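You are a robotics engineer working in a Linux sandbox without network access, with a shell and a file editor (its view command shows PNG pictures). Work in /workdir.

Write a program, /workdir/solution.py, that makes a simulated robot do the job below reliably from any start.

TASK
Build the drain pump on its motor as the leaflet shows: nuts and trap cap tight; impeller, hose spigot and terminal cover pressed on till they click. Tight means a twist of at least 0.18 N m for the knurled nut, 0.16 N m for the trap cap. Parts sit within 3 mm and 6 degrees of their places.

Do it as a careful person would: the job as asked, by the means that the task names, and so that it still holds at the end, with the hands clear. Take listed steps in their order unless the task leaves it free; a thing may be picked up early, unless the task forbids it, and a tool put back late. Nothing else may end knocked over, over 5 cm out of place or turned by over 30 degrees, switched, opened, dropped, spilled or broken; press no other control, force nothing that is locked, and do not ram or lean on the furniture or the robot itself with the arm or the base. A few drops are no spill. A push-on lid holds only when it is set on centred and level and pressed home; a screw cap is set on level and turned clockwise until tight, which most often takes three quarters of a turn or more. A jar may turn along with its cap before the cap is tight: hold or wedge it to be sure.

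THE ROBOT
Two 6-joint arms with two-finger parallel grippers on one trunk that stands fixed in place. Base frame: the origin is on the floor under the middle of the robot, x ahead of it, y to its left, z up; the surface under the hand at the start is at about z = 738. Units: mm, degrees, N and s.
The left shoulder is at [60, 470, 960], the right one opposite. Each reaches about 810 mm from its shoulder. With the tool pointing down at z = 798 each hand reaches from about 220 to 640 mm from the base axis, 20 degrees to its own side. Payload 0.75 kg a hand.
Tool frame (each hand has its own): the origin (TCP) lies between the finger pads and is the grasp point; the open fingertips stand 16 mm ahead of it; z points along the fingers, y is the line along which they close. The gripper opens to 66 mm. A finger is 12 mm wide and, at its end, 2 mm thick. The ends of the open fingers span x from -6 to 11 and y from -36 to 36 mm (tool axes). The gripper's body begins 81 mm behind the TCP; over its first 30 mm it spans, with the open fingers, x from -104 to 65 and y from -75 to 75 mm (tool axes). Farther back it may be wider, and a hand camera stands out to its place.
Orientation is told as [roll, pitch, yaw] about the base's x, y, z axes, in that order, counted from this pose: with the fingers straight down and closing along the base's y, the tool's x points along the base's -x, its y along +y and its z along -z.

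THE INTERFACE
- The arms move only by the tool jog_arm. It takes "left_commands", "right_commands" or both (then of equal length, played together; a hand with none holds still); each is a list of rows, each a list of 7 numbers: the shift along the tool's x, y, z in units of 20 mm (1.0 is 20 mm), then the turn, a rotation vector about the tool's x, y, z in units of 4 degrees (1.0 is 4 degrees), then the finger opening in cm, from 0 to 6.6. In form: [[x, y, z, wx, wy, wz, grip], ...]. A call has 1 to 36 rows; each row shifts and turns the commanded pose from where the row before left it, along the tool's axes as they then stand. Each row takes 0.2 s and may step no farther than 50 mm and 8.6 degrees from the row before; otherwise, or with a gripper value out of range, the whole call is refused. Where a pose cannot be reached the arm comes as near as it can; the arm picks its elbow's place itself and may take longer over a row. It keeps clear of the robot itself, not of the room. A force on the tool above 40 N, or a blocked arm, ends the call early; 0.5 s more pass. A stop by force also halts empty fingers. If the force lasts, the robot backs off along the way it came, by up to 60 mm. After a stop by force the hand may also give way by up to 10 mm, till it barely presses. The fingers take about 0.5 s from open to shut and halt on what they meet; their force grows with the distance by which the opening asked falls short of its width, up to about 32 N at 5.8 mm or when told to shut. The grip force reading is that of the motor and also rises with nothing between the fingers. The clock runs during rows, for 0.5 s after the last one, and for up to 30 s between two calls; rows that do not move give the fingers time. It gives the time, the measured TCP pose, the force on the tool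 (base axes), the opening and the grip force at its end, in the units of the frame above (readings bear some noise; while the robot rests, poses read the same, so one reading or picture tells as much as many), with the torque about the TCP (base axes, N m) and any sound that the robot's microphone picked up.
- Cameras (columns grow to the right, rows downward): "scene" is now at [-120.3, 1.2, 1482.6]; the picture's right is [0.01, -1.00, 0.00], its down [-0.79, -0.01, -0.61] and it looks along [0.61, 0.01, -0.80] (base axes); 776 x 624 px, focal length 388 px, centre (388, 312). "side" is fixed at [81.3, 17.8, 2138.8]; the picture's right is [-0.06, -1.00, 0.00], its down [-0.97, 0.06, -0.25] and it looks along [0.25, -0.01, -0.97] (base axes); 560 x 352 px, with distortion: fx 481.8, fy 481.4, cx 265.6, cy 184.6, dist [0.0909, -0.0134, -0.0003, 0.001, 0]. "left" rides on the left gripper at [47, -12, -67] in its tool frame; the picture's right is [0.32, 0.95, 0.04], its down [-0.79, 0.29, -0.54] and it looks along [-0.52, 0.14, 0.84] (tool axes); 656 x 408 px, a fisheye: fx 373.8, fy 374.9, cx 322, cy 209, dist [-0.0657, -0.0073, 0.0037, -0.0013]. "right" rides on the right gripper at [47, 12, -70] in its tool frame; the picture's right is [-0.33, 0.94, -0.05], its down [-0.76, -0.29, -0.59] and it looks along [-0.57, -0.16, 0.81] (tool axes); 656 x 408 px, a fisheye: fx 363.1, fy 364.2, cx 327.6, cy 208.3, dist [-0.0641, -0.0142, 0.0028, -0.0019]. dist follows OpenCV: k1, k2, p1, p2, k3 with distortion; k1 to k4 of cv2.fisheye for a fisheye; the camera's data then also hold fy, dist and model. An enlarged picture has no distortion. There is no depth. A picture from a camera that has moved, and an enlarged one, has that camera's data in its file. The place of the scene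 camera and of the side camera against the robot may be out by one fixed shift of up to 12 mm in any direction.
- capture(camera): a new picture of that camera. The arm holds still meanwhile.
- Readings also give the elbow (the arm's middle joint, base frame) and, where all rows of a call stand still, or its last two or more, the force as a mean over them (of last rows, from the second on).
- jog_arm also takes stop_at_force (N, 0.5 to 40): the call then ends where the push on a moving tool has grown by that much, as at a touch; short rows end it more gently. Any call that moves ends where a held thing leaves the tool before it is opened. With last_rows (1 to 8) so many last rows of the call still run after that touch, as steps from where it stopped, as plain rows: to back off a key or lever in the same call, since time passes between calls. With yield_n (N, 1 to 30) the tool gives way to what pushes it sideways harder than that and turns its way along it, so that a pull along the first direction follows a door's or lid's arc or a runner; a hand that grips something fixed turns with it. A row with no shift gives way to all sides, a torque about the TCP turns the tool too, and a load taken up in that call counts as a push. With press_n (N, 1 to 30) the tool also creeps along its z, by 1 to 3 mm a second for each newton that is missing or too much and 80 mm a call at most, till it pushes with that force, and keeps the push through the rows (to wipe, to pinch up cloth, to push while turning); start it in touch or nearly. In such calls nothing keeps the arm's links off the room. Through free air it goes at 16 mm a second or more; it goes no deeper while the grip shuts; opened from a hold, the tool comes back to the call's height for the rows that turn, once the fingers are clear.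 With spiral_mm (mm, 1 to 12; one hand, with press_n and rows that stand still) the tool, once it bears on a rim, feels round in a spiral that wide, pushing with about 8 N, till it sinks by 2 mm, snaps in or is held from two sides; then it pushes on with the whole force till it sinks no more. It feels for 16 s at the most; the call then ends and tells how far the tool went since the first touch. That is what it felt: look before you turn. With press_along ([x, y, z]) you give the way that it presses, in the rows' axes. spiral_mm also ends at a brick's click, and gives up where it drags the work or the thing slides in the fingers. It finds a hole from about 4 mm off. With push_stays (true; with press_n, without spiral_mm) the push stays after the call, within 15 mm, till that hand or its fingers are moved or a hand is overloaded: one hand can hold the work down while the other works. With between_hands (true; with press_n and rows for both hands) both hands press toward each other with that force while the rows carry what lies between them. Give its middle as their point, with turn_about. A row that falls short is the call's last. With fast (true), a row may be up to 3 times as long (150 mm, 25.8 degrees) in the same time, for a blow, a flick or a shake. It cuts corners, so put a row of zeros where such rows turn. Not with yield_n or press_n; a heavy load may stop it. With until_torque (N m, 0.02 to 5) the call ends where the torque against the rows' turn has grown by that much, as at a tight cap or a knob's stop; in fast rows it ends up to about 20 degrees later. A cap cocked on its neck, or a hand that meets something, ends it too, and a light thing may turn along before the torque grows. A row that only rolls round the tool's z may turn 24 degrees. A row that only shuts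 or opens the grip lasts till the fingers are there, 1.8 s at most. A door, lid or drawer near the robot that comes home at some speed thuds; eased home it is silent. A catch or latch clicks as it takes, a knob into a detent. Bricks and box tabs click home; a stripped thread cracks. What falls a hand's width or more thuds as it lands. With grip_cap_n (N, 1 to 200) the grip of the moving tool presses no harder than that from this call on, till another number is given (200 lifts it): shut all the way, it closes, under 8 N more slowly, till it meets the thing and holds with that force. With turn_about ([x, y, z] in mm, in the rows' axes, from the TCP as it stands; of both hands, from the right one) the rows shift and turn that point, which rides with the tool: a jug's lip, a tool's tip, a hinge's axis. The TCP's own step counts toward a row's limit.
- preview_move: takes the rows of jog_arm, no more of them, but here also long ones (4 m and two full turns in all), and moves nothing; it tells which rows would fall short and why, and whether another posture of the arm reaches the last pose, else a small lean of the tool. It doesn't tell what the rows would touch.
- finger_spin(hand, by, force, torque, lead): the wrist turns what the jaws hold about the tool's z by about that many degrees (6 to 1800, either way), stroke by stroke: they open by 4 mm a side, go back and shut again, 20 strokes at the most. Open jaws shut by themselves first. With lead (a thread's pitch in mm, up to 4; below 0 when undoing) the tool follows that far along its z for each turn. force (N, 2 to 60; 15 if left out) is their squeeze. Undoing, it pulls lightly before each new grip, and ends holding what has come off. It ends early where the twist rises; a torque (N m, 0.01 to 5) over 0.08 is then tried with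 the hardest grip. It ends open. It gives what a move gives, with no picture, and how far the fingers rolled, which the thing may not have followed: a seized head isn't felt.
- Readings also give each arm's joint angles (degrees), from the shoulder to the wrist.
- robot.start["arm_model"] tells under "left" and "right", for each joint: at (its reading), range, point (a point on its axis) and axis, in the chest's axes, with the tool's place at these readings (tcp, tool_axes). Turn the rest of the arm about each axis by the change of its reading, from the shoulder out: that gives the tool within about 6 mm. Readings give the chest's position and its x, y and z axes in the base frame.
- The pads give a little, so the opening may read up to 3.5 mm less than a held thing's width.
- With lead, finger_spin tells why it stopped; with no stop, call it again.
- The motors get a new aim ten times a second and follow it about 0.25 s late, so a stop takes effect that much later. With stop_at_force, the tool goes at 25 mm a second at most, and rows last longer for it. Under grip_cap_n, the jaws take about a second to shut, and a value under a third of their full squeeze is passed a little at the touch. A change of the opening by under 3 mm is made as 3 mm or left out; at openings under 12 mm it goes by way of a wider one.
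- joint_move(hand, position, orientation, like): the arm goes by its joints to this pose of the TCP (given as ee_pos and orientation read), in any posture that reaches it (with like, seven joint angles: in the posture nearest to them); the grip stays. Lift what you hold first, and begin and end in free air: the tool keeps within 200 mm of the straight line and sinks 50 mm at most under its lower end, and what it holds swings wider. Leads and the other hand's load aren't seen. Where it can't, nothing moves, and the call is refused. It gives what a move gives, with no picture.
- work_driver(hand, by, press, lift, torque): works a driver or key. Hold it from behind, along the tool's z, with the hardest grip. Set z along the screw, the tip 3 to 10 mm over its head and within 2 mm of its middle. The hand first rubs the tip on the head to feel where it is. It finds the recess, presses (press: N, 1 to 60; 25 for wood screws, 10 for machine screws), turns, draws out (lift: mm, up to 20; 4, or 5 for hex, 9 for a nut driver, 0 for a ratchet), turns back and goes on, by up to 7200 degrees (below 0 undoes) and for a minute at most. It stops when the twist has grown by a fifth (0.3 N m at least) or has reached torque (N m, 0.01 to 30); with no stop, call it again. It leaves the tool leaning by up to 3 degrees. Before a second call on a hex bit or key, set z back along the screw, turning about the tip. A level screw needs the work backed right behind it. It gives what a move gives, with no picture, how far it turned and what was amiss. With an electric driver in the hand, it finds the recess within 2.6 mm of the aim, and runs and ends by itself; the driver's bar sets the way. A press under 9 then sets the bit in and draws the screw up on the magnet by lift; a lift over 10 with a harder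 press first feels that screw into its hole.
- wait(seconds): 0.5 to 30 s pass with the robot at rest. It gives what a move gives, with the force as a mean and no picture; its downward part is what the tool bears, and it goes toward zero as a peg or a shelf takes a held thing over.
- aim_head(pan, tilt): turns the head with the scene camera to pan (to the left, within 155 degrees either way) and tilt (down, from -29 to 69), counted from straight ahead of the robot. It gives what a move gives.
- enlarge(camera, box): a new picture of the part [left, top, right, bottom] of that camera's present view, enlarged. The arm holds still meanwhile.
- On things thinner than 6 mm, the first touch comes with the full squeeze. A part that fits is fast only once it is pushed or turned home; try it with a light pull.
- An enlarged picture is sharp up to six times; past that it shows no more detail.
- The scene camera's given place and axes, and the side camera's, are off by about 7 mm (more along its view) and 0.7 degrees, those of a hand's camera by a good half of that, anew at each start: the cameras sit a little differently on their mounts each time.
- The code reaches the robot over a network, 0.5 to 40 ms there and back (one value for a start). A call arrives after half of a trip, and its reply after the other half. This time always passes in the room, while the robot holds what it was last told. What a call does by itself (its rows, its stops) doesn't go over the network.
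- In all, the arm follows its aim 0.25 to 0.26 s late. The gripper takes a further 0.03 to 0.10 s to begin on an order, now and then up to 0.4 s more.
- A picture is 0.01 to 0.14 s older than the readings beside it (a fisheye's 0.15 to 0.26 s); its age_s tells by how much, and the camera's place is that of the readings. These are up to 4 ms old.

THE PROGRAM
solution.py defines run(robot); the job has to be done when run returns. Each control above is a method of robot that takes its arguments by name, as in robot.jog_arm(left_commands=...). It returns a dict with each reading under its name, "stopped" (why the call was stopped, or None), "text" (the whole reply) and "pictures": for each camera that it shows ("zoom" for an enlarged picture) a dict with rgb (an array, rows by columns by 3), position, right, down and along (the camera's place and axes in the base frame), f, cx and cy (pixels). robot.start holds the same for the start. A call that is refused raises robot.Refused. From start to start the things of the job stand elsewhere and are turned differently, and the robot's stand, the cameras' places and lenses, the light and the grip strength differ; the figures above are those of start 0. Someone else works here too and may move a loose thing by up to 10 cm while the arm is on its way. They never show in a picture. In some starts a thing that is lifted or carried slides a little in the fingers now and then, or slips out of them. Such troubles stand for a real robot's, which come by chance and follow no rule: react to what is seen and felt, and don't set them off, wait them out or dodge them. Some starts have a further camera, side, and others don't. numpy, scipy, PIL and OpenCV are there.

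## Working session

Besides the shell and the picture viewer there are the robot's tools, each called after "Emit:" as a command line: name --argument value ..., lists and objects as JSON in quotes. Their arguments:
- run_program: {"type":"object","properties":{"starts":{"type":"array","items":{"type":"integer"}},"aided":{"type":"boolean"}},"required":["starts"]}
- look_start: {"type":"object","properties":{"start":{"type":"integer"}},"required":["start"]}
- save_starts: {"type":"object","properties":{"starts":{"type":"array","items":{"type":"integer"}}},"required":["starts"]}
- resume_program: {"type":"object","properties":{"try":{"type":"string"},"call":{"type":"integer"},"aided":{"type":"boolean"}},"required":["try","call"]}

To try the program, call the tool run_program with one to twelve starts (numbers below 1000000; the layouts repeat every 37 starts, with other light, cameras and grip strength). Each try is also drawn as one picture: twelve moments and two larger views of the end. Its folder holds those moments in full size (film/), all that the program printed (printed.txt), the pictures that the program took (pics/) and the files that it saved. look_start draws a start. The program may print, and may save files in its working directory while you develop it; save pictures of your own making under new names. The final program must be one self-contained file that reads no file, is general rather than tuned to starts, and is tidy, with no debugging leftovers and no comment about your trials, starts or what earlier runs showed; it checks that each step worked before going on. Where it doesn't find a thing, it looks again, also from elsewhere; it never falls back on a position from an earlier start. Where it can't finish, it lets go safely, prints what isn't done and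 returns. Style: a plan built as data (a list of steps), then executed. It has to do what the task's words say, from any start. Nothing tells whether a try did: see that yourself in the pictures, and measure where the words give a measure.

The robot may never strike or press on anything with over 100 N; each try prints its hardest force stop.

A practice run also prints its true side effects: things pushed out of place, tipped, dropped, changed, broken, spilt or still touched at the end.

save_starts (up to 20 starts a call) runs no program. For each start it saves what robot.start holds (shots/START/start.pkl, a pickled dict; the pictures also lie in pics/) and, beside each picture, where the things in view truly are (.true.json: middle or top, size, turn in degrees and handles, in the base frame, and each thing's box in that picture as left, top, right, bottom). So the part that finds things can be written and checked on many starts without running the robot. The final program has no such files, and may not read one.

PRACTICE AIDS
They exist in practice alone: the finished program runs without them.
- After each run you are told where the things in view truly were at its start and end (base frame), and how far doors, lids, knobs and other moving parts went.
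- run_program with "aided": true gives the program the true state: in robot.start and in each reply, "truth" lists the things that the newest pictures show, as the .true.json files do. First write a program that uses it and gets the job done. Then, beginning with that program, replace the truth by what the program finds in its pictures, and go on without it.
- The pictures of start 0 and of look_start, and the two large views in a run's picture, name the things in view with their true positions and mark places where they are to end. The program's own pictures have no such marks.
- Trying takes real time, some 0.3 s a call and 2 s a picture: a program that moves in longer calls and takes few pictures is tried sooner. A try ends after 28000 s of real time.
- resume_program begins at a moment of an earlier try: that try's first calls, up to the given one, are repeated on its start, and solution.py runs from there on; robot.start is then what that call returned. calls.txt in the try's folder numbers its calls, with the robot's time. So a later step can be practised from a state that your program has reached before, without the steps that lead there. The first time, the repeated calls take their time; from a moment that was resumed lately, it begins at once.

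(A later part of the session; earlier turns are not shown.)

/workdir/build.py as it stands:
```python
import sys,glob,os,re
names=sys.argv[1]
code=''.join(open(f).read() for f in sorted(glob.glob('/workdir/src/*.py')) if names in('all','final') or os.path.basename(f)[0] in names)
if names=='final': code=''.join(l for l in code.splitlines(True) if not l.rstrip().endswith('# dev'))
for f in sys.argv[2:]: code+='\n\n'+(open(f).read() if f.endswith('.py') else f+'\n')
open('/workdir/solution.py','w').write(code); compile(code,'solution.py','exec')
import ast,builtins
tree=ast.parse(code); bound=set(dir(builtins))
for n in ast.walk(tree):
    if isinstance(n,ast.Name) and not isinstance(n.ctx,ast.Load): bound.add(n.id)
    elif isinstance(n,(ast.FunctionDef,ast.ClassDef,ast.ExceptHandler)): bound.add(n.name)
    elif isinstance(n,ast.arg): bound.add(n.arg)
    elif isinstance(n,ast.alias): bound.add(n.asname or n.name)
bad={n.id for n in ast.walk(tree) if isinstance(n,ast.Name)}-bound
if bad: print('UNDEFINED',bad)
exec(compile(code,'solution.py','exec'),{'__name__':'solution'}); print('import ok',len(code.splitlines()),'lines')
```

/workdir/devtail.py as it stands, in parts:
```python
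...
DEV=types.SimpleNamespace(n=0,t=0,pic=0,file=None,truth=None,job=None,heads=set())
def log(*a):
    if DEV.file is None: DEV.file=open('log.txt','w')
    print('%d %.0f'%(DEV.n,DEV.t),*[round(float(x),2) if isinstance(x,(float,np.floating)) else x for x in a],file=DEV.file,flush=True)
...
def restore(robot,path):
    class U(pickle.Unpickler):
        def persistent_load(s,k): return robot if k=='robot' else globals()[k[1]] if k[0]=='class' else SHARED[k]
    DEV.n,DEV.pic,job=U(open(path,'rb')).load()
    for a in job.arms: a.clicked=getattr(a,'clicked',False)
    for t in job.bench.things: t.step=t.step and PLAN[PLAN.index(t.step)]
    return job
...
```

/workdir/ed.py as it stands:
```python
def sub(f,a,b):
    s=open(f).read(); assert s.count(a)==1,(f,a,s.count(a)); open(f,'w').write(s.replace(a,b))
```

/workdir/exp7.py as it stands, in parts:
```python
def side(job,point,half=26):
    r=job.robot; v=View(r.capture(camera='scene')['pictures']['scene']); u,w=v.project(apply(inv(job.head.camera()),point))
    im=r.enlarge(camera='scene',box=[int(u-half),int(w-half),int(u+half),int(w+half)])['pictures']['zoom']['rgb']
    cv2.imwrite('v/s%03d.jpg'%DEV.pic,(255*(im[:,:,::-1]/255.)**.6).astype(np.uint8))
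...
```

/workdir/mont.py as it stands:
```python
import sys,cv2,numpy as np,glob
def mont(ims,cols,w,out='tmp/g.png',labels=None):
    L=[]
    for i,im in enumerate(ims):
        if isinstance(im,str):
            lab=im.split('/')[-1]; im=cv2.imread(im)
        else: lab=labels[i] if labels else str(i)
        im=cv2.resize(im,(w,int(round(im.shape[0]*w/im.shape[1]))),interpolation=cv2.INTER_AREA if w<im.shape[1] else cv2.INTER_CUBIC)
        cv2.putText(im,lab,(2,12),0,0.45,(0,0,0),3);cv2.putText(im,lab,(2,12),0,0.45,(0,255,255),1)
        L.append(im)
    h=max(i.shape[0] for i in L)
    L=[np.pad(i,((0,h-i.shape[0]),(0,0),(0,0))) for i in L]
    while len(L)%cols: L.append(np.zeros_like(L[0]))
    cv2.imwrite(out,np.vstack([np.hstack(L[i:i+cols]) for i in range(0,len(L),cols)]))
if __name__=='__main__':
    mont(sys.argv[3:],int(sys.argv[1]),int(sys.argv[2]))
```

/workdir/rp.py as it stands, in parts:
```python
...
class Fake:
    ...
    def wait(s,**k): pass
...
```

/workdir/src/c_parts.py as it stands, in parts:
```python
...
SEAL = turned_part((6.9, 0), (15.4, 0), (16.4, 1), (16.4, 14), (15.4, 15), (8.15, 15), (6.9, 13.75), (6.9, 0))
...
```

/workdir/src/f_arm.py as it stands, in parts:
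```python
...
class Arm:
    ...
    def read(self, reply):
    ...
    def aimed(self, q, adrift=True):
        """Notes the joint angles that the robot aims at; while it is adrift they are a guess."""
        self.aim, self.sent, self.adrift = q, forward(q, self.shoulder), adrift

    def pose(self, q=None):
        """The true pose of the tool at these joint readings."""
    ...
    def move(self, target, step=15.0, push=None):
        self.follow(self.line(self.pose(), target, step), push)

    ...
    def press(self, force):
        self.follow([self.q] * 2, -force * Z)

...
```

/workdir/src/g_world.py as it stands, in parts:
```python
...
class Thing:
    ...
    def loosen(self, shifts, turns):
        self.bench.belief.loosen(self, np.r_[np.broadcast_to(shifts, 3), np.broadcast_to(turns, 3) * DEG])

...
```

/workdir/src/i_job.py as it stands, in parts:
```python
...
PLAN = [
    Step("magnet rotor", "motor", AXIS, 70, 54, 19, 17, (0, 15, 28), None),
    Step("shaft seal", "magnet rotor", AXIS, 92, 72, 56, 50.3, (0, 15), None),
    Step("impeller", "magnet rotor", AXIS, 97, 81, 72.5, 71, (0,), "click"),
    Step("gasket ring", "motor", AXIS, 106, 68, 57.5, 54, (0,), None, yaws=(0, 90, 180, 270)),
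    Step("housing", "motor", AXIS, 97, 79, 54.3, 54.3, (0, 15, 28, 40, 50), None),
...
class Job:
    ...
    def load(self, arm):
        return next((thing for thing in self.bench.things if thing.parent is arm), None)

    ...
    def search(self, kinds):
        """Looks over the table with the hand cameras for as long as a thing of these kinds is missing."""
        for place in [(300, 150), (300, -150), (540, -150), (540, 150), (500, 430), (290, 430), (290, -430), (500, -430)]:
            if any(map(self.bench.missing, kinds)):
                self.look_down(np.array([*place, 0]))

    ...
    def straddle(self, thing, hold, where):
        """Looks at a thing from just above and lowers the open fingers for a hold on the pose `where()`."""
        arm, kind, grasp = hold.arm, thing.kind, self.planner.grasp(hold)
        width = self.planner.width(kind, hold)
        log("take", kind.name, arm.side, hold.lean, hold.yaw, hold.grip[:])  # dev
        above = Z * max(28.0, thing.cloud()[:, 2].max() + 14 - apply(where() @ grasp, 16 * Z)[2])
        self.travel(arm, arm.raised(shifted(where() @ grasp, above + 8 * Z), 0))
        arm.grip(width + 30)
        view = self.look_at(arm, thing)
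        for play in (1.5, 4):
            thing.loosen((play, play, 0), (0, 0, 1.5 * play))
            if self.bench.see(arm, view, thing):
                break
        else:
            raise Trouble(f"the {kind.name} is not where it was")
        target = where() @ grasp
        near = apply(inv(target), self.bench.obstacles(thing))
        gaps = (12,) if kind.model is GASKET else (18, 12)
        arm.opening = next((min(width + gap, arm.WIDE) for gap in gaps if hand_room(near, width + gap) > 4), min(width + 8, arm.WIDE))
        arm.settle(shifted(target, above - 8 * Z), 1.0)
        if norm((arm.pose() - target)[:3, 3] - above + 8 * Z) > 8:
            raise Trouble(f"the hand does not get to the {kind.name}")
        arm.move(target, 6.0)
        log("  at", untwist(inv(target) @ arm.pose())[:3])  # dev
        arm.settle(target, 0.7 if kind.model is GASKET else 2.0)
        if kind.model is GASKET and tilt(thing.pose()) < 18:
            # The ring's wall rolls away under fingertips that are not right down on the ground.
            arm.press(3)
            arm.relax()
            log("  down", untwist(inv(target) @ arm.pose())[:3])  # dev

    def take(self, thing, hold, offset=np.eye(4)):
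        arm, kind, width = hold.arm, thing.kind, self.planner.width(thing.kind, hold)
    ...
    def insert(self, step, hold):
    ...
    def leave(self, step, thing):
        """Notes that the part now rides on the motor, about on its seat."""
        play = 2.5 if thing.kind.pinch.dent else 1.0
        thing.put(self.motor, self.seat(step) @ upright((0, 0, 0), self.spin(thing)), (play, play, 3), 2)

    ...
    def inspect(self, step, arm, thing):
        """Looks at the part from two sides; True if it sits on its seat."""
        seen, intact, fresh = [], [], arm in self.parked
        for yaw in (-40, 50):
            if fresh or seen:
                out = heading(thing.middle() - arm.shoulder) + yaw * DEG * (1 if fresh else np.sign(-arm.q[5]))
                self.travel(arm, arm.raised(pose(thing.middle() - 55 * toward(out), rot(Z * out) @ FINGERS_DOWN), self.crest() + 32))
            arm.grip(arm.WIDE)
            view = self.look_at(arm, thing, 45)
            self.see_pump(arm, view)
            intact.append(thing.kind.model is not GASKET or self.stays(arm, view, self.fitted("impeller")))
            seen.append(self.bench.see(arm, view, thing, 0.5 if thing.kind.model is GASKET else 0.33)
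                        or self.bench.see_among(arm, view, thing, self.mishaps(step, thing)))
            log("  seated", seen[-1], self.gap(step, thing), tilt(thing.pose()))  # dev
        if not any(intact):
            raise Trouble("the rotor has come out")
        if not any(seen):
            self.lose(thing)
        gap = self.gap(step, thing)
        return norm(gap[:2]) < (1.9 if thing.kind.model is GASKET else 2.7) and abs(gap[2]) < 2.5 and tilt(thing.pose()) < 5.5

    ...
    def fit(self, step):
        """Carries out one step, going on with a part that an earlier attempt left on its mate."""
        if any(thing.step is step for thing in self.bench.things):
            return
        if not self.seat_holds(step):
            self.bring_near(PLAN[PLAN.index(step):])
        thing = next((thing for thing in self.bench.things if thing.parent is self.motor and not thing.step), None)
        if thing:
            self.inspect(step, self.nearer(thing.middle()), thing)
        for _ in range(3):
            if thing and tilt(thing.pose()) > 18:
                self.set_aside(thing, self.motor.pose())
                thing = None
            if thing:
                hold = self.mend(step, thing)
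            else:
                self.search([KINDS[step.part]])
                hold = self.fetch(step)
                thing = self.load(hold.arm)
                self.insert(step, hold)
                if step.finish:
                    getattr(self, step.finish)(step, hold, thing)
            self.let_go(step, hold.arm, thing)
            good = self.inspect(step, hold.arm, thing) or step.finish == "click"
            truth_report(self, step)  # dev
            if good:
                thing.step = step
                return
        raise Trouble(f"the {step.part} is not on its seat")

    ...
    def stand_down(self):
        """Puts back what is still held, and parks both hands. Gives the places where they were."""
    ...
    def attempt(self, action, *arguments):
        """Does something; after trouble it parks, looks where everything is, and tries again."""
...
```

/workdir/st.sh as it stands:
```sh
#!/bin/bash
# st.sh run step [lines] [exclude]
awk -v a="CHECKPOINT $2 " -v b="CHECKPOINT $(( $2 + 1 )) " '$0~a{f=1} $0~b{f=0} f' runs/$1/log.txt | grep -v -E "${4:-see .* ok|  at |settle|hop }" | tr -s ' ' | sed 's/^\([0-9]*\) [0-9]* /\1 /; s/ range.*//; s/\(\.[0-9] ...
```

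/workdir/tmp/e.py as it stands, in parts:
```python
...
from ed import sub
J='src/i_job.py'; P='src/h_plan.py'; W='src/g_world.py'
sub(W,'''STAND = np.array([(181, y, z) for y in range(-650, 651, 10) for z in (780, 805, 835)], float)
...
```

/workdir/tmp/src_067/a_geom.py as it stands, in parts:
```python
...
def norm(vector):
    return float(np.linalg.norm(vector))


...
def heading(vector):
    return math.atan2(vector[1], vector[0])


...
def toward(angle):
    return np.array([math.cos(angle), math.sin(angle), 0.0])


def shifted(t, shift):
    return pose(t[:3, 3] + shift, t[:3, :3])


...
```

```bash
cd /workdir && python - <<'E'
from ed import sub
sub('src/i_job.py','any(thing.step is step for','any(thing.step == step for')
sub('src/i_job.py','''                thing = self.load(hold.arm)
                self.insert(step, hold)
''','''                thing = self.load(hold.arm)
                try:
                    self.insert(step, hold)
                except Trouble:
                    if not hold.arm.clicked:
                        raise
''')
E
python build.py all devtail.py "run=guarded(spied(run))"; cp -r src tmp/src_073; df -h /workdir | tail -1; du -sh runs; cat gs.sh g2.sh
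```

```text
import ok 2139 lines
/dev/vda        252G   13G   69G  16% /
12G	runs
r=$1; shift
for s in $*; do echo "== $s: $(awk '/CHECKPOINT 3/{f=1} /CHECKPOINT 4/{f=0} f' runs/${r}_start$s/log.txt | grep -E 'TRUTH gasket|mend|left the tool.*}|DISPL|ASIDE|slid|hangs|lowered|TROUBLE|MOVED|take gasket' | cut -d' ' -f3- | sed 's/tilt None.*//; s/gasket ring//; s/.*left the tool.*/DROP/; s/ ([0-9].*//; s/\(\.[0-9]\)[0-9]\([] ]\)/\1\2/g' | tr -s ' ' | head -${N:-60}| tr '\n' ';' | sed 's/;\(DISPL\|ASIDE\)/\n\1/g; s/\[ /[/g; s/ hangs /h/g; s/take /T/g' | cut -c1-700)"; done
for r in $*; do echo == $r; grep -E 'TRUTH gasket|mend|left the tool.*}|DISPL|TROUBLE|MOVED' runs/$r/log.txt | cut -d' ' -f3- | sed 's/tilt None.*//; s/gasket ring//; s/.*left the tool.*/DROP/; s/\(\.[0-9]\)[0-9]\([] ]\)/\1\2/g' | tr -s ' ' | tr '\n' ';' | sed 's/;\(DISPL\|ASIDE\)/\n\1/g; s/\[ /[/g'; echo; done
```

Emit:
run_program --starts '[41,74,75,76,77,79,81]' --aided true

```text
start 41: the program ran to its end; ended at 1607 s after 1148 calls; force stops 0; side effects: none; picture: runs/073_start41/film.png
truly, at the start (base frame, mm): pump motor middle [415.0, 23.0, 790.0], turned -109.0 degrees; magnet rotor middle [285.0, 290.0, 765.0], turned 141.0 degrees; shaft seal middle [418.0, 421.0, 740.0]; gasket ring middle [306.0, 370.0, 737.0]; pump housing middle [507.0, 201.0, 770.0], turned 134.0 degrees; check valve middle [403.0, -171.0, 746.0], turned 7.0 degrees; coin strainer middle [439.0, -333.0, 753.0], turned 174.0 degrees; impeller middle [246.0, -410.0, 744.0], turned 88.0 degrees; knurled nut middle [558.0, -93.0, 741.0], turned 8.0 degrees; knurled nut middle [403.0, -130.0, 741.0], turned -134.0 degrees; knurled nut middle [261.0, -64.0, 741.0], turned 26.0 degrees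; hose spigot middle [312.0, -171.0, 749.0], turned 126.0 degrees; trap cap middle [340.0, -365.0, 747.0], turned -89.0 degrees; terminal cover middle [625.0, 315.0, 743.0], turned 73.0 degrees; rotor block middle [359.0, 214.0, 743.0], turned -128.0 degrees; leaflet middle [746.0, 54.0, 857.0], turned -107.0 degrees
truly, at the end (base frame, mm): pump motor middle [354.0, -84.0, 790.0], turned -119.0 degrees; magnet rotor middle [364.0, -91.0, 780.0], turned 163.0 degrees; shaft seal middle [365.0, -89.0, 790.0]; gasket ring middle [365.0, -90.0, 790.0]; pump housing middle [372.0, -101.0, 823.0], turned -119.0 degrees; check valve middle [363.0, -151.0, 836.0], turned 11.0 degrees; coin strainer middle [364.0, -90.0, 853.0], turned -110.0 degrees; impeller middle [364.0, -91.0, 813.0], turned -164.0 degrees; knurled nut middle [359.0, -32.0, 841.0], turned -96.0 degrees; knurled nut middle [416.0, -119.0, 841.0], turned -171.0 degrees; knurled nut middle [312.0, -116.0, 841.0], turned -124.0 degrees; hose spigot middle [362.0, -151.0, 849.0], turned -4.0 degrees; trap cap middle [364.0, -90.0, 863.0], turned 101.0 degrees; terminal cover middle [303.0, -56.0, 788.0], turned 61.0 degrees; rotor block middle [359.0, 214.0, 743.0], turned -128.0 degrees
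Trouble: the knurled nut is not where it was.
The pump is built.

start 74: the program ran to its end; ended at 1470 s after 1080 calls; force stops 0; side effects: none; picture: runs/073_start74/film.png
truly, at the start (base frame, mm): pump motor middle [507.0, -54.0, 796.0], turned 87.0 degrees; magnet rotor middle [453.0, 54.0, 770.0], turned 55.0 degrees; shaft seal middle [367.0, -342.0, 746.0]; gasket ring middle [343.0, 322.0, 742.0]; pump housing middle [629.0, 175.0, 776.0], turned -157.0 degrees; check valve middle [437.0, -190.0, 751.0], turned 127.0 degrees; coin strainer middle [389.0, -230.0, 758.0], turned 20.0 degrees; impeller middle [314.0, -90.0, 749.0], turned 75.0 degrees; knurled nut middle [501.0, -404.0, 746.0], turned -140.0 degrees; knurled nut middle [351.0, -13.0, 746.0], turned 32.0 degrees; knurled nut middle [315.0, -311.0, 746.0], turned -152.0 degrees; hose spigot middle [585.0, 367.0, 755.0], turned -65.0 degrees; trap cap middle [565.0, -214.0, 753.0], turned -40.0 degrees; terminal cover middle [437.0, 140.0, 748.0], turned -31.0 degrees; rotor block middle [353.0, 61.0, 748.0], turned -73.0 degrees
truly, at the end (base frame, mm): pump motor middle [400.0, -146.0, 796.0], turned 74.0 degrees; magnet rotor middle [388.0, -142.0, 787.0], turned 50.0 degrees; shaft seal middle [386.0, -143.0, 796.0]; gasket ring middle [388.0, -143.0, 797.0]; pump housing middle [377.0, -132.0, 831.0], turned 74.0 degrees; check valve middle [375.0, -80.0, 844.0], turned -129.0 degrees; coin strainer middle [387.0, -142.0, 862.0], turned -16.0 degrees; impeller middle [388.0, -142.0, 820.0], turned 120.0 degrees; knurled nut middle [329.0, -125.0, 849.0], turned 21.0 degrees; knurled nut middle [435.0, -104.0, 850.0], turned 84.0 degrees; knurled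 nut middle [407.0, -200.0, 850.0], turned -22.0 degrees; hose spigot middle [375.0, -80.0, 858.0], turned -176.0 degrees; trap cap middle [388.0, -142.0, 873.0], turned -114.0 degrees; terminal cover middle [458.0, -163.0, 795.0], turned -106.0 degrees
Trouble: the fingers did not close on the knurled nut.
The pump is built.

start 75: the program ran to its end; ended at 1356 s after 990 calls; force stops 0; side effects: none; picture: runs/073_start75/film.png
truly, at the start (base frame, mm): pump motor middle [409.0, -9.0, 798.0], turned 90.0 degrees; magnet rotor middle [287.0, 277.0, 774.0], turned -37.0 degrees; shaft seal middle [383.0, -306.0, 751.0]; gasket ring middle [336.0, 397.0, 747.0]; pump housing middle [528.0, 209.0, 780.0], turned 87.0 degrees; check valve middle [539.0, -285.0, 756.0], turned -9.0 degrees; coin strainer middle [422.0, -414.0, 763.0], turned -139.0 degrees; impeller middle [569.0, -31.0, 754.0], turned -152.0 degrees; knurled nut middle [397.0, 132.0, 751.0], turned 165.0 degrees; knurled nut middle [353.0, -145.0, 751.0], turned 133.0 degrees; knurled nut middle [382.0, 183.0, 751.0], turned 50.0 degrees; hose spigot middle [530.0, -141.0, 759.0], turned -50.0 degrees; trap cap middle [291.0, -495.0, 757.0], turned -15.0 degrees; terminal cover middle [466.0, -344.0, 753.0], turned -106.0 degrees; rotor block middle [319.0, 147.0, 772.0], turned 97.0 degrees; leaflet middle [749.0, -11.0, 878.0], turned -83.0 degrees
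truly, at the end (base frame, mm): pump motor middle [346.0, -79.0, 798.0], turned 112.0 degrees; magnet rotor middle [335.0, -83.0, 789.0], turned -31.0 degrees; shaft seal middle [335.0, -82.0, 798.0]; gasket ring middle [335.0, -84.0, 799.0]; pump housing middle [322.0, -84.0, 831.0], turned 112.0 degrees; check valve middle [290.0, -47.0, 844.0], turned 133.0 degrees; coin strainer middle [336.0, -84.0, 860.0], turned -57.0 degrees; impeller middle [335.0, -83.0, 821.0], turned -24.0 degrees; knurled nut middle [348.0, -27.0, 849.0], turned 18.0 degrees; knurled nut middle [282.0, -105.0, 849.0], turned 81.0 degrees; knurled nut middle [383.0, -115.0, 849.0], turned -36.0 degrees; hose spigot middle [290.0, -46.0, 856.0], turned -28.0 degrees; trap cap middle [336.0, -84.0, 870.0], turned -171.0 degrees; terminal cover middle [399.0, -58.0, 797.0], turned 113.0 degrees
Trouble: the knurled nut is not where it was.
The pump is built.

start 76: the program ran to its end; ended at 1582 s after 1109 calls; force stops 0; side effects: none; picture: runs/073_start76/film.png
truly, at the start (base frame, mm): pump motor middle [366.0, -43.0, 806.0], turned 87.0 degrees; magnet rotor middle [317.0, 391.0, 778.0], turned 15.0 degrees; shaft seal middle [345.0, -280.0, 752.0]; gasket ring middle [475.0, 308.0, 747.0]; pump housing middle [489.0, 125.0, 785.0], turned 82.0 degrees; check valve middle [366.0, 96.0, 758.0], turned -90.0 degrees; coin strainer middle [572.0, -119.0, 765.0], turned -45.0 degrees; impeller middle [342.0, -441.0, 755.0], turned 41.0 degrees; knurled nut middle [451.0, 443.0, 752.0], turned 34.0 degrees; knurled nut middle [403.0, 191.0, 752.0], turned 102.0 degrees; knurled nut middle [231.0, -289.0, 752.0], turned -34.0 degrees; hose spigot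 middle [244.0, -339.0, 761.0], turned -176.0 degrees; trap cap middle [558.0, -414.0, 759.0], turned 13.0 degrees; terminal cover middle [417.0, -258.0, 754.0], turned 31.0 degrees; rotor block middle [331.0, 216.0, 754.0], turned -129.0 degrees
truly, at the end (base frame, mm): pump motor middle [342.0, -73.0, 806.0], turned 96.0 degrees; magnet rotor middle [329.0, -74.0, 795.0], turned 6.0 degrees; shaft seal middle [329.0, -72.0, 806.0]; gasket ring middle [330.0, -75.0, 806.0]; pump housing middle [314.0, -71.0, 843.0], turned 96.0 degrees; check valve middle [291.0, -20.0, 857.0], turned -99.0 degrees; coin strainer middle [328.0, -77.0, 875.0], turned 66.0 degrees; impeller middle [329.0, -74.0, 831.0], turned 51.0 degrees; knurled nut middle [360.0, -18.0, 862.0], turned -116.0 degrees; knurled nut middle [371.0, -124.0, 862.0], turned 175.0 degrees; knurled nut middle [264.0, -81.0, 862.0], turned 73.0 degrees; hose spigot middle [291.0, -20.0, 871.0], turned -19.0 degrees; trap cap middle [328.0, -76.0, 887.0], turned 44.0 degrees; terminal cover middle [406.0, -67.0, 804.0], turned 97.0 degrees; rotor block middle [331.0, 216.0, 754.0], turned -129.0 degrees
The pump is built.

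start 77: the program ran to its end; ended at 812 s after 666 calls; force stops 0; side effects: none; picture: runs/073_start77/film.png
truly, at the start (base frame, mm): pump motor middle [430.0, -120.0, 794.0], turned -15.0 degrees; magnet rotor middle [274.0, 63.0, 767.0], turned -72.0 degrees; shaft seal middle [341.0, -390.0, 741.0]; gasket ring middle [542.0, 294.0, 737.0]; pump housing middle [477.0, 124.0, 774.0], turned -124.0 degrees; check valve middle [267.0, -251.0, 747.0], turned 22.0 degrees; coin strainer middle [545.0, -430.0, 755.0], turned 48.0 degrees; impeller middle [625.0, -284.0, 745.0], turned 90.0 degrees; knurled nut middle [290.0, 251.0, 742.0], turned -4.0 degrees; knurled nut middle [402.0, 394.0, 742.0], turned 14.0 degrees; knurled nut middle [261.0, -416.0, 742.0], turned -173.0 degrees; hose spigot middle [395.0, -429.0, 751.0], turned 76.0 degrees; trap cap middle [489.0, -327.0, 749.0], turned -98.0 degrees; terminal cover middle [333.0, -325.0, 744.0], turned -19.0 degrees; rotor block middle [353.0, 186.0, 744.0], turned -115.0 degrees
truly, at the end (base frame, mm): pump motor middle [402.0, -140.0, 794.0], turned -7.0 degrees; magnet rotor middle [404.0, -126.0, 784.0], turned -64.0 degrees; shaft seal middle [405.0, -125.0, 794.0]; gasket ring middle [542.0, 294.0, 737.0]; pump housing middle [477.0, 124.0, 774.0], turned -124.0 degrees; check valve middle [267.0, -251.0, 747.0], turned 22.0 degrees; coin strainer middle [545.0, -430.0, 755.0], turned 48.0 degrees; impeller middle [625.0, -284.0, 745.0], turned 90.0 degrees; knurled nut middle [290.0, 251.0, 742.0], turned -4.0 degrees; knurled nut middle [402.0, 394.0, 742.0], turned 14.0 degrees; knurled nut middle [261.0, -416.0, 742.0], turned -173.0 degrees; hose spigot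 middle [395.0, -429.0, 751.0], turned 76.0 degrees; trap cap middle [489.0, -327.0, 749.0], turned -98.0 degrees; terminal cover middle [333.0, -325.0, 744.0], turned -19.0 degrees
Trouble: the shaft seal is not on its seat.
Trouble: the shaft seal is not on its seat.
Trouble: the shaft seal is not on its seat.
Trouble: the shaft seal is not on its seat.
Trouble: the shaft seal is not on its seat.
Trouble: the shaft seal is not on its seat.
Trouble: the shaft seal is not on its seat.
Giving up: too many attempts have failed.
Not fitted: shaft seal, impeller, gasket ring, housing, knurled nut, knurled nut, knurled nut, check valve, hose spigot, coin strainer, trap cap, terminal cover

start 79: the program ran to its end; ended at 1404 s after 1033 calls; force stops 0; side effects: none; picture: runs/073_start79/film.png
truly, at the start (base frame, mm): pump motor middle [405.0, 19.0, 799.0], turned -175.0 degrees; magnet rotor middle [410.0, 352.0, 772.0], turned -111.0 degrees; shaft seal middle [464.0, 457.0, 747.0]; gasket ring middle [580.0, 373.0, 743.0]; pump housing middle [527.0, 228.0, 778.0], turned 99.0 degrees; check valve middle [353.0, -153.0, 753.0], turned -19.0 degrees; coin strainer middle [583.0, 60.0, 760.0], turned 76.0 degrees; impeller middle [400.0, 264.0, 751.0], turned -174.0 degrees; knurled nut middle [409.0, -311.0, 747.0], turned -40.0 degrees; knurled nut middle [332.0, -286.0, 747.0], turned -165.0 degrees; knurled nut middle [555.0, -202.0, 747.0], turned -127.0 degrees; hose spigot middle [485.0, -200.0, 756.0], turned -147.0 degrees; trap cap middle [275.0, -384.0, 754.0], turned -155.0 degrees; terminal cover middle [539.0, -74.0, 750.0], turned -31.0 degrees; rotor block middle [347.0, 204.0, 750.0], turned -94.0 degrees
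truly, at the end (base frame, mm): pump motor middle [337.0, -93.0, 799.0], turned 169.0 degrees; magnet rotor middle [334.0, -106.0, 789.0], turned 150.0 degrees; shaft seal middle [333.0, -105.0, 799.0]; gasket ring middle [335.0, -106.0, 799.0]; pump housing middle [326.0, -117.0, 834.0], turned 169.0 degrees; check valve middle [272.0, -124.0, 848.0], turned 14.0 degrees; coin strainer middle [334.0, -105.0, 865.0], turned 42.0 degrees; impeller middle [334.0, -106.0, 823.0], turned -146.0 degrees; knurled nut middle [322.0, -167.0, 853.0], turned 152.0 degrees; knurled nut middle [291.0, -61.0, 853.0], turned 61.0 degrees; knurled nut middle [391.0, -81.0, 853.0], turned 49.0 degrees; hose spigot middle [273.0, -124.0, 861.0], turned -15.0 degrees; trap cap middle [334.0, -105.0, 876.0], turned -51.0 degrees; terminal cover middle [349.0, -33.0, 797.0], turned 168.0 degrees; rotor block middle [347.0, 204.0, 750.0], turned -94.0 degrees
Trouble: the check valve is not where it was.
Trouble: the terminal cover is not where it was.
The pump is built.

start 81: the program ran to its end; ended at 1581 s after 1173 calls; force stops 0; side effects: none; picture: runs/073_start81/film.png
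truly, at the start (base frame, mm): pump motor middle [490.0, 81.0, 796.0], turned -74.0 degrees; magnet rotor middle [287.0, 134.0, 771.0], turned -116.0 degrees; shaft seal middle [458.0, 471.0, 747.0]; gasket ring middle [341.0, 351.0, 743.0]; pump housing middle [558.0, 288.0, 777.0], turned 93.0 degrees; check valve middle [504.0, -279.0, 752.0], turned -107.0 degrees; coin strainer middle [486.0, -394.0, 759.0], turned 131.0 degrees; impeller middle [355.0, 462.0, 750.0], turned 141.0 degrees; knurled nut middle [299.0, -12.0, 747.0], turned -173.0 degrees; knurled nut middle [325.0, -143.0, 747.0], turned -36.0 degrees; knurled nut middle [361.0, -471.0, 747.0], turned 124.0 degrees; hose spigot middle [399.0, -138.0, 756.0], turned -19.0 degrees; trap cap middle [237.0, -373.0, 754.0], turned -104.0 degrees; terminal cover middle [562.0, -141.0, 749.0], turned 163.0 degrees; rotor block middle [334.0, 247.0, 749.0], turned -50.0 degrees
truly, at the end (base frame, mm): pump motor middle [406.0, 130.0, 796.0], turned -48.0 degrees; magnet rotor middle [415.0, 139.0, 787.0], turned -150.0 degrees; shaft seal middle [416.0, 137.0, 797.0]; gasket ring middle [415.0, 138.0, 797.0]; pump housing middle [430.0, 143.0, 831.0], turned -48.0 degrees; check valve middle [475.0, 118.0, 844.0], turned -156.0 degrees; coin strainer middle [416.0, 139.0, 861.0], turned 85.0 degrees; impeller middle [415.0, 139.0, 820.0], turned 87.0 degrees; knurled nut middle [460.0, 179.0, 849.0], turned -32.0 degrees; knurled nut middle [423.0, 79.0, 849.0], turned 24.0 degrees; knurled nut middle [357.0, 152.0, 849.0], turned -122.0 degrees; hose spigot middle [475.0, 118.0, 857.0], turned -52.0 degrees; trap cap middle [416.0, 139.0, 871.0], turned -177.0 degrees; terminal cover middle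 [362.0, 90.0, 795.0], turned 132.0 degrees; rotor block middle [334.0, 247.0, 749.0], turned -50.0 degrees
Trouble: the shaft seal is not on its seat.
The pump is built.
```

```bash
cd /workdir && ./st.sh 073_start77 1 40 'settle|see .* (motor|housing) ok| at ' | cut -c1-120; echo; ./st.sh 073_start81 1 70 'settle|see .* ok| at |take|held' | cut -c1-100 | head -24
```

```text
116 CHECKPOINT 1 call 116
116 take shaft seal right 0 315 (13, 33, 3, 3.8, 0, 0)
120 see 22 shaft seal ok 0.6 652 [-2.1 1.8 2.2 0.6 0.3 -0.1]
123 width 30.3 35.3 3.1
127 see 23 shaft seal ok 0.5 167 [-1.5 -0.4 2.9 -1.8 0.5 2.9]
127 held [ 2.6 -0.5 20.8] [ -0.4 0.5 -57.2]
130 see 24 shaft seal ok 0.4 168 [-1.2 0.2 2.2 -3.9 1.1 3.4]
130 held [ 2.7 -0.6 20.4] [ -1.1 1.7 -57.2]
132 lowered [ 0.6 -0.0 6.6] 0.5
138 see 25 shaft seal ok 0.5 374 [-0.9 -0.2 4.6 1.8 8.1 0. ]
138 seated True [0.8 0.6 1.5] 4.28
142 see 26 shaft seal ok 0.6 373 [-2.7 0.6 3.8 3.2 8.1 0. ]
142 seated True [0.4 0.1 2.8] 7.19
142 TRUTH shaft seal [ 0.4 -0.1 3.6] tilt None yaw None motor [402.0, -140.0] -7.0
142 mend shaft seal [0.4 0.1 2.8] 90
142 take shaft seal right 0 -2.0 (np.float64(24.0), 2, 3.0, 0, 0, 0)
146 see 27 shaft seal ok 0.6 568 [-1.8 -0. 2.5 2.5 5.6 -0.2]
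156 see 28 shaft seal ok 0.6 340 [ 2.7 -1. 1.3 0. -3.2 0. ]
156 seated True [0.9 2.8 1.1 ] 1.55
160 see 29 shaft seal ok 0.7 349 [-1.5 -0.1 1.1 -0.2 1.5 0. ]
160 seated True [ 1.1 3.0 -0.1] 1.04
160 TRUTH shaft seal [ 1.1 1.9 -0.2] tilt None yaw None motor [402.0, -140.0] -7.0
160 mend shaft seal [ 1.1 3.0 -0.1] 90
160 take shaft seal right 0 -2.0 (np.float64(24.0), 2, 3.0, 0, 0, 0)
164 see 30 shaft seal ok 0.6 507 [-1.4 0.1 2. 0.1 0.9 0. ]
174 see 31 shaft seal ok 0.6 336 [ 2.8 -1.1 1.2 -0.4 -3.3 0. ]
174 seated True [1.0 2.8 1.4] 1.6
178 see 32 shaft seal ok 0.7 349 [-1.5 -0.1 0.9 0. 1.6 0. ]
178 seated True [1.1 3.0 0.1] 1.05
178 TRUTH shaft seal [ 1.1 1.9 -0.2] tilt None yaw None motor [402.0, -140.0] -7.0
178 TROUBLE the shaft seal is not on its seat
192 see 33 rotor block ok 0.7 146 [ 0.1 0. -0.2 0.3 0.4 -0.1]
192 see 33 gasket ring ok 0.8 218 [ 0.1 0. -0.6 -0.4 -0.4 0. ]
192 see 33 trap cap ok 0.8 121 [ 0.4 -0.1 -0.2 -0.2 -0.6 0. ]
192 see 33 impeller ok 0.6 93 [ 0.1 -0.2 -0.1 -0.7 0.1 -0.1]
192 see 33 terminal cover ok 0.7 92 [-0.3 -0.2 0.1 -0.6 1.1 0.1]
192 yellow 1.0
192 see 33 coin strainer ok 0.8 106 [ 3. -1.8 -3.5 0.4 0.8 0. ]
192 see 33 hose spigot ok 0.7 129 [-1. -0.9 -0.4 0.1 -0.5 0. ]
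192 see 33 knurled nut ok 0.7 64 [-0.3 -0.5 1. -0.1 -1.6 -0. ]

170 CHECKPOINT 1 call 170
177 width 28.0 32.8 3.3
187 lowered [-0.2 0.8 5.7] 0.08
193 seated True [0.3 2.6 1.7] 8.4
197 seated True [0.8 1.7 3.8] 10.21
197 TRUTH shaft seal [1.2 0.3 3.5] tilt None yaw None motor [413.0, 124.0] -46.0
197 mend shaft seal [0.8 1.7 3.8] 90
211 seated True [0.6 2.1 1.8] 6.99
215 seated True [1.0 1.4 3.8] 9.43
215 TRUTH shaft seal [1.2 0.3 3.5] tilt None yaw None motor [413.0, 124.0] -46.0
215 mend shaft seal [1.0 1.4 3.8] 90
229 seated True [0.3 1.8 1.3] 6.74
233 seated True [0.8 1.3 3.9] 9.16
233 TRUTH shaft seal [ 0.5 -0.4 3.5] tilt None yaw None motor [413.0, 124.0] -46.0
233 TROUBLE the shaft seal is not on its seat
247 yellow 0.99
255 seated True [0.8 1.2 4.0] 10.08
259 seated True [0.8 1.3 3.9] 10.71
259 mend shaft seal [0.8 1.3 3.9] 90
273 seated True [ 1.6 -0.7 -0.2] 0.16
277 seated True [ 1.7 -1.1 0.4] 0.14
277 TRUTH shaft seal [ 1.2 -1.1 0.5] tilt None yaw None motor [413.0, 124.0] -46.0
```

```bash
cd /workdir && python - <<'E'
import glob,re,numpy as np
R=[]
for f in sorted(glob.glob('runs/0[5-7]*_start*/log.txt')):
    T=[];S=None
    for l in open(f):
        if 'seated' in l: S=l
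        m=re.search(r'TRUTH shaft seal \[(.*?)\]',l)
        if m: T.append((np.array(m.group(1).split(),float),np.array(re.search(r'\[(.*?)\]',S).group(1).split(),float),float(S.split()[-1])))
    if T: R.append((f,T))
print(len(R),'n mends',np.bincount([min(len(T)-1,5) for f,T in R]))
print('true off',np.sort([np.hypot(*T[-1][0][:2]) for f,T in R]).round(1))
print('seen off',np.sort([np.hypot(*T[-1][1][:2]) for f,T in R]).round(1))
print('true z',np.sort([T[-1][0][2] for f,T in R]).round(1)[-12:])
print('seen tilt',np.sort([T[-1][2] for f,T in R]).round(1)[-12:])
E
python mont.py 4 380 runs/073_start77/v/0{29,30}.jpg $(for c in 233 277; do n=$(grep "^$c .*see .* shaft seal" runs/073_start81/log.txt | awk '{print $4}' | head -1); printf "runs/073_start81/v/%03d.jpg " $n; done)
```

```text
60 n mends [57  1  0  1  0  1]
true off [0.5 0.8 0.8 0.9 0.9 1.  1.  1.1 1.2 1.2 1.2 1.3 1.3 1.3 1.4 1.4 1.4 1.4
 1.4 1.5 1.5 1.5 1.5 1.6 1.6 1.6 1.6 1.6 1.6 1.6 1.7 1.7 1.7 1.8 1.8 1.8
 1.8 1.8 1.8 1.9 1.9 1.9 1.9 1.9 2.  2.  2.  2.  2.  2.1 2.1 2.2 2.2 2.2
 2.2 2.3 2.3 2.4 2.5 2.6]
seen off [0.3 0.4 0.6 0.8 0.9 0.9 1.  1.  1.1 1.1 1.1 1.1 1.1 1.2 1.2 1.3 1.3 1.3
 1.3 1.4 1.4 1.4 1.4 1.5 1.5 1.5 1.5 1.5 1.5 1.5 1.5 1.5 1.6 1.6 1.6 1.7
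 1.7 1.7 1.7 1.7 1.7 1.7 1.8 1.9 1.9 1.9 1.9 2.  2.  2.  2.  2.1 2.1 2.1
 2.1 2.1 2.1 2.2 2.4 3.1]
true z [0.3 0.3 0.5 0.5 0.5 0.5 0.5 0.5 0.5 0.5 0.7 1.2]
seen tilt [0.6 0.7 0.7 0.7 1.  1.2 1.3 1.4 1.4 1.9 2.4 3.2]
```

View /workdir/tmp/g.png

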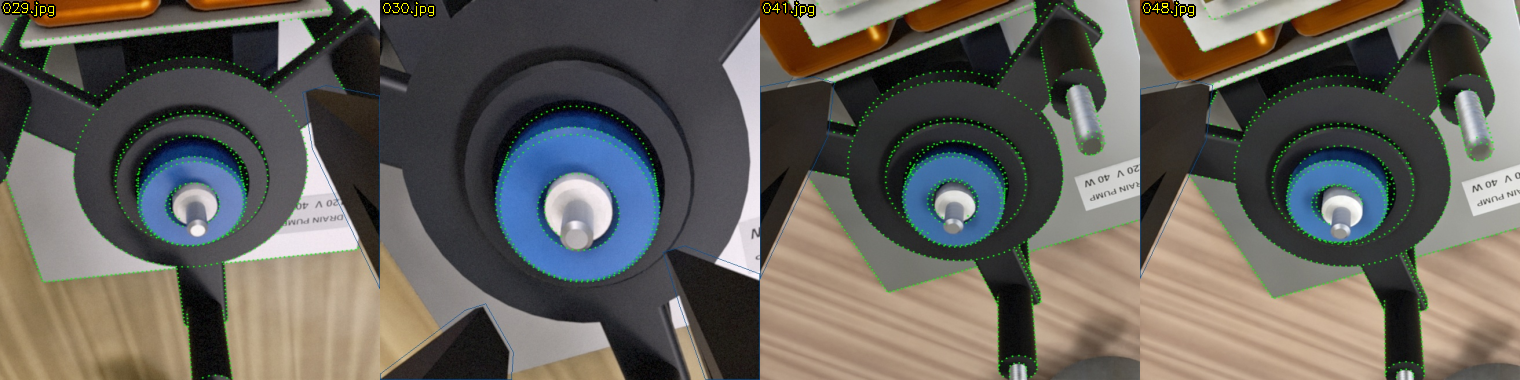

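```bash
cd /workdir && cat > tr.sh <<'E'
#!/bin/bash
# tr.sh run [before]: troubles with context
for f in runs/$1*/log.txt; do grep -v -E 'stops so far|yellow|settle' $f | grep -B${2:-1} -A2 TROUBLE | grep -E -v '^--|see .* (motor|rotor block|housing) ok' | tr -s ' ' | sed "s/^\([0-9]*\) [0-9]* /$(echo $f | sed 's/.*start//; s/\/.*//'): \1 /; s/ range.*//" | cut -c1-130 | head -${3:-12}; done
E
chmod +x tr.sh; for s in 41 74 75 79; do ./tr.sh 073_start$s 2; done
```

```text
41: 394 see 57 knurled nut NO 0.0 351 [ 0.1 0.3 -0. 0. -0. 0. ]
41: 394 see 57 knurled nut NO 0.0 351 [ 0.1 0.4 -0. 0. -0. 0. ]
41: 394 TROUBLE the knurled nut is not where it was
41: 395 MOVED knurled nut [541.0, -198.0, 741.0] tilt 0 by 87.13
74: 529 at [-0.46 -0.29 -0.22]
74: 530 width 0.0 25.36 25.8
74: 530 TROUBLE the fingers did not close on the knurled nut
74: 531 MOVED knurled nut [262.0, -271.0, 746.0] tilt 0 by 68.14
75: 294 see 47 knurled nut NO 0.0 360 [-1.5 0.1 -0.5 0. 0. -0. ]
75: 294 see 47 knurled nut NO 0.01 310 [ 8. 17.3 0.9 0. -0.2 0.2]
75: 294 TROUBLE the knurled nut is not where it was
75: 295 MOVED knurled nut [572.0, -526.0, 751.0] tilt 0 by 94.62
79: 693 see 110 check valve NO 0.0 275 [0. 0. 0. 0. 0. 0.]
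79: 693 see 110 check valve NO 0.0 275 [0. 0. 0. 0. 0. 0.]
79: 693 TROUBLE the check valve is not where it was
79: 694 MOVED check valve [515.0, -275.0, 753.0] tilt 0 by 61.14
79: 950 see 141 terminal cover NO 0.82 242 [-1.7 0.4 1.9 3.8 2.3 -0.1]
79: 950 see 141 terminal cover NO 0.82 242 [-1.7 0.4 1.9 3.8 2.3 -0.1]
79: 950 TROUBLE the terminal cover is not where it was
```

```bash
cd /workdir && python - <<'E'
from ed import sub
sub('src/i_job.py','''        for play in (1.5, 4):
            thing.loosen((play, play, 0), (0, 0, 1.5 * play))''','''        for play, rock in ((1.5, 0), (4, 0), (1, 1.5)):
            thing.loosen((play, play, rock), (rock, rock, 1.5 * play))''')
sub('src/i_job.py','else 2.7) and','else 4) and')
sub('src/i_job.py','''            arm.press(3)
            arm.press(6)
        elif step.finish:''','''            arm.press(3)
            # A seal that is propped on the rim of its bore is rubbed toward its low side.
            arm.move(shifted(arm.pose(), 2.5 * toward(heading(thing.pose()[:, 2]))), 1.0, -4 * Z)
            arm.press(6)
        elif step.finish:''')
E
cat > exp20.py <<'E'
def experiment(robot):
    job=restore(robot,'/workdir/runs/073_start81/cp/1.pkl'); DEV.n=197
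    for a in job.arms:
        a.read(robot.wait(seconds=.5))
        if norm(a.pose()[:3,3]-a.parking[:3,3])>60: job.parked.discard(a); a.aimed(a.q)
        else: job.parked.add(a)
    th=[t for t in job.bench.things if t.kind.model is SEAL][0]; job.leave(PLAN[1],th)
    log('CHECKPOINT 1 '); job.attempt(job.fit,PLAN[1]); job.stand_down()
E
python build.py all devtail.py exp20.py "run=guarded(spied(experiment))"
```

```text
import ok 2151 lines
```

Emit:
resume_program --try "073_start81" --call 197 --aided true

```text
start 81: the program ran to its end; ended at 370 s after 53 calls; force stops 0; side effects: none; picture: runs/074_start81/film.png
truly, at the start (base frame, mm): pump motor middle [490.0, 81.0, 796.0], turned -74.0 degrees; magnet rotor middle [287.0, 134.0, 771.0], turned -116.0 degrees; shaft seal middle [458.0, 471.0, 747.0]; gasket ring middle [341.0, 351.0, 743.0]; pump housing middle [558.0, 288.0, 777.0], turned 93.0 degrees; check valve middle [504.0, -279.0, 752.0], turned -107.0 degrees; coin strainer middle [486.0, -394.0, 759.0], turned 131.0 degrees; impeller middle [355.0, 462.0, 750.0], turned 141.0 degrees; knurled nut middle [299.0, -12.0, 747.0], turned -173.0 degrees; knurled nut middle [325.0, -143.0, 747.0], turned -36.0 degrees; knurled nut middle [361.0, -471.0, 747.0], turned 124.0 degrees; hose spigot middle [399.0, -138.0, 756.0], turned -19.0 degrees; trap cap middle [237.0, -373.0, 754.0], turned -104.0 degrees; terminal cover middle [562.0, -141.0, 749.0], turned 163.0 degrees; rotor block middle [334.0, 247.0, 749.0], turned -50.0 degrees
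truly, at the end (base frame, mm): pump motor middle [413.0, 124.0, 796.0], turned -46.0 degrees; magnet rotor middle [422.0, 132.0, 787.0], turned -148.0 degrees; shaft seal middle [421.0, 131.0, 797.0]; gasket ring middle [341.0, 351.0, 743.0]; pump housing middle [558.0, 288.0, 777.0], turned 93.0 degrees; check valve middle [504.0, -279.0, 752.0], turned -107.0 degrees; coin strainer middle [486.0, -394.0, 759.0], turned 131.0 degrees; impeller middle [355.0, 462.0, 750.0], turned 141.0 degrees; knurled nut middle [299.0, -12.0, 747.0], turned -173.0 degrees; knurled nut middle [325.0, -143.0, 747.0], turned -36.0 degrees; knurled nut middle [361.0, -471.0, 747.0], turned 124.0 degrees; hose spigot middle [399.0, -138.0, 756.0], turned -19.0 degrees; trap cap middle [237.0, -373.0, 754.0], turned -104.0 degrees; terminal cover middle [562.0, -141.0, 749.0], turned 163.0 degrees; rotor block middle [334.0, 247.0, 749.0], turned -50.0 degrees
```

```bash
cd /workdir && ./st.sh 074_start81 1 70 'settle|see .* ok| at |take|held' | cut -c1-100 | head -24
```

```text
199 CHECKPOINT 1 
202 seated True [1.5 1.9 2.2] 6.96
208 seated True [1.4 1.9 2.6] 9.36
208 mend shaft seal [1.4 1.9 2.6] 90
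223 seated True [0.0 1.8 1.3] 6.87
227 seated True [0.4 1.3 4.1] 9.36
227 TRUTH shaft seal [ 0.5 -0.4 3.5] tilt None yaw None motor [413.0, 124.0] -46.0
227 mend shaft seal [0.4 1.3 4.1] 90
242 seated True [ 0.1 -1.2 -0.4] 0.14
246 seated True [ 0.2 -1.7 0.3] 0.17
246 TRUTH shaft seal [ 0.5 -1.8 0.5] tilt None yaw None motor [413.0, 124.0] -46.0
```

```bash
cd /workdir && python build.py all devtail.py "run=guarded(spied(run))"
```

```text
import ok 2141 lines
```

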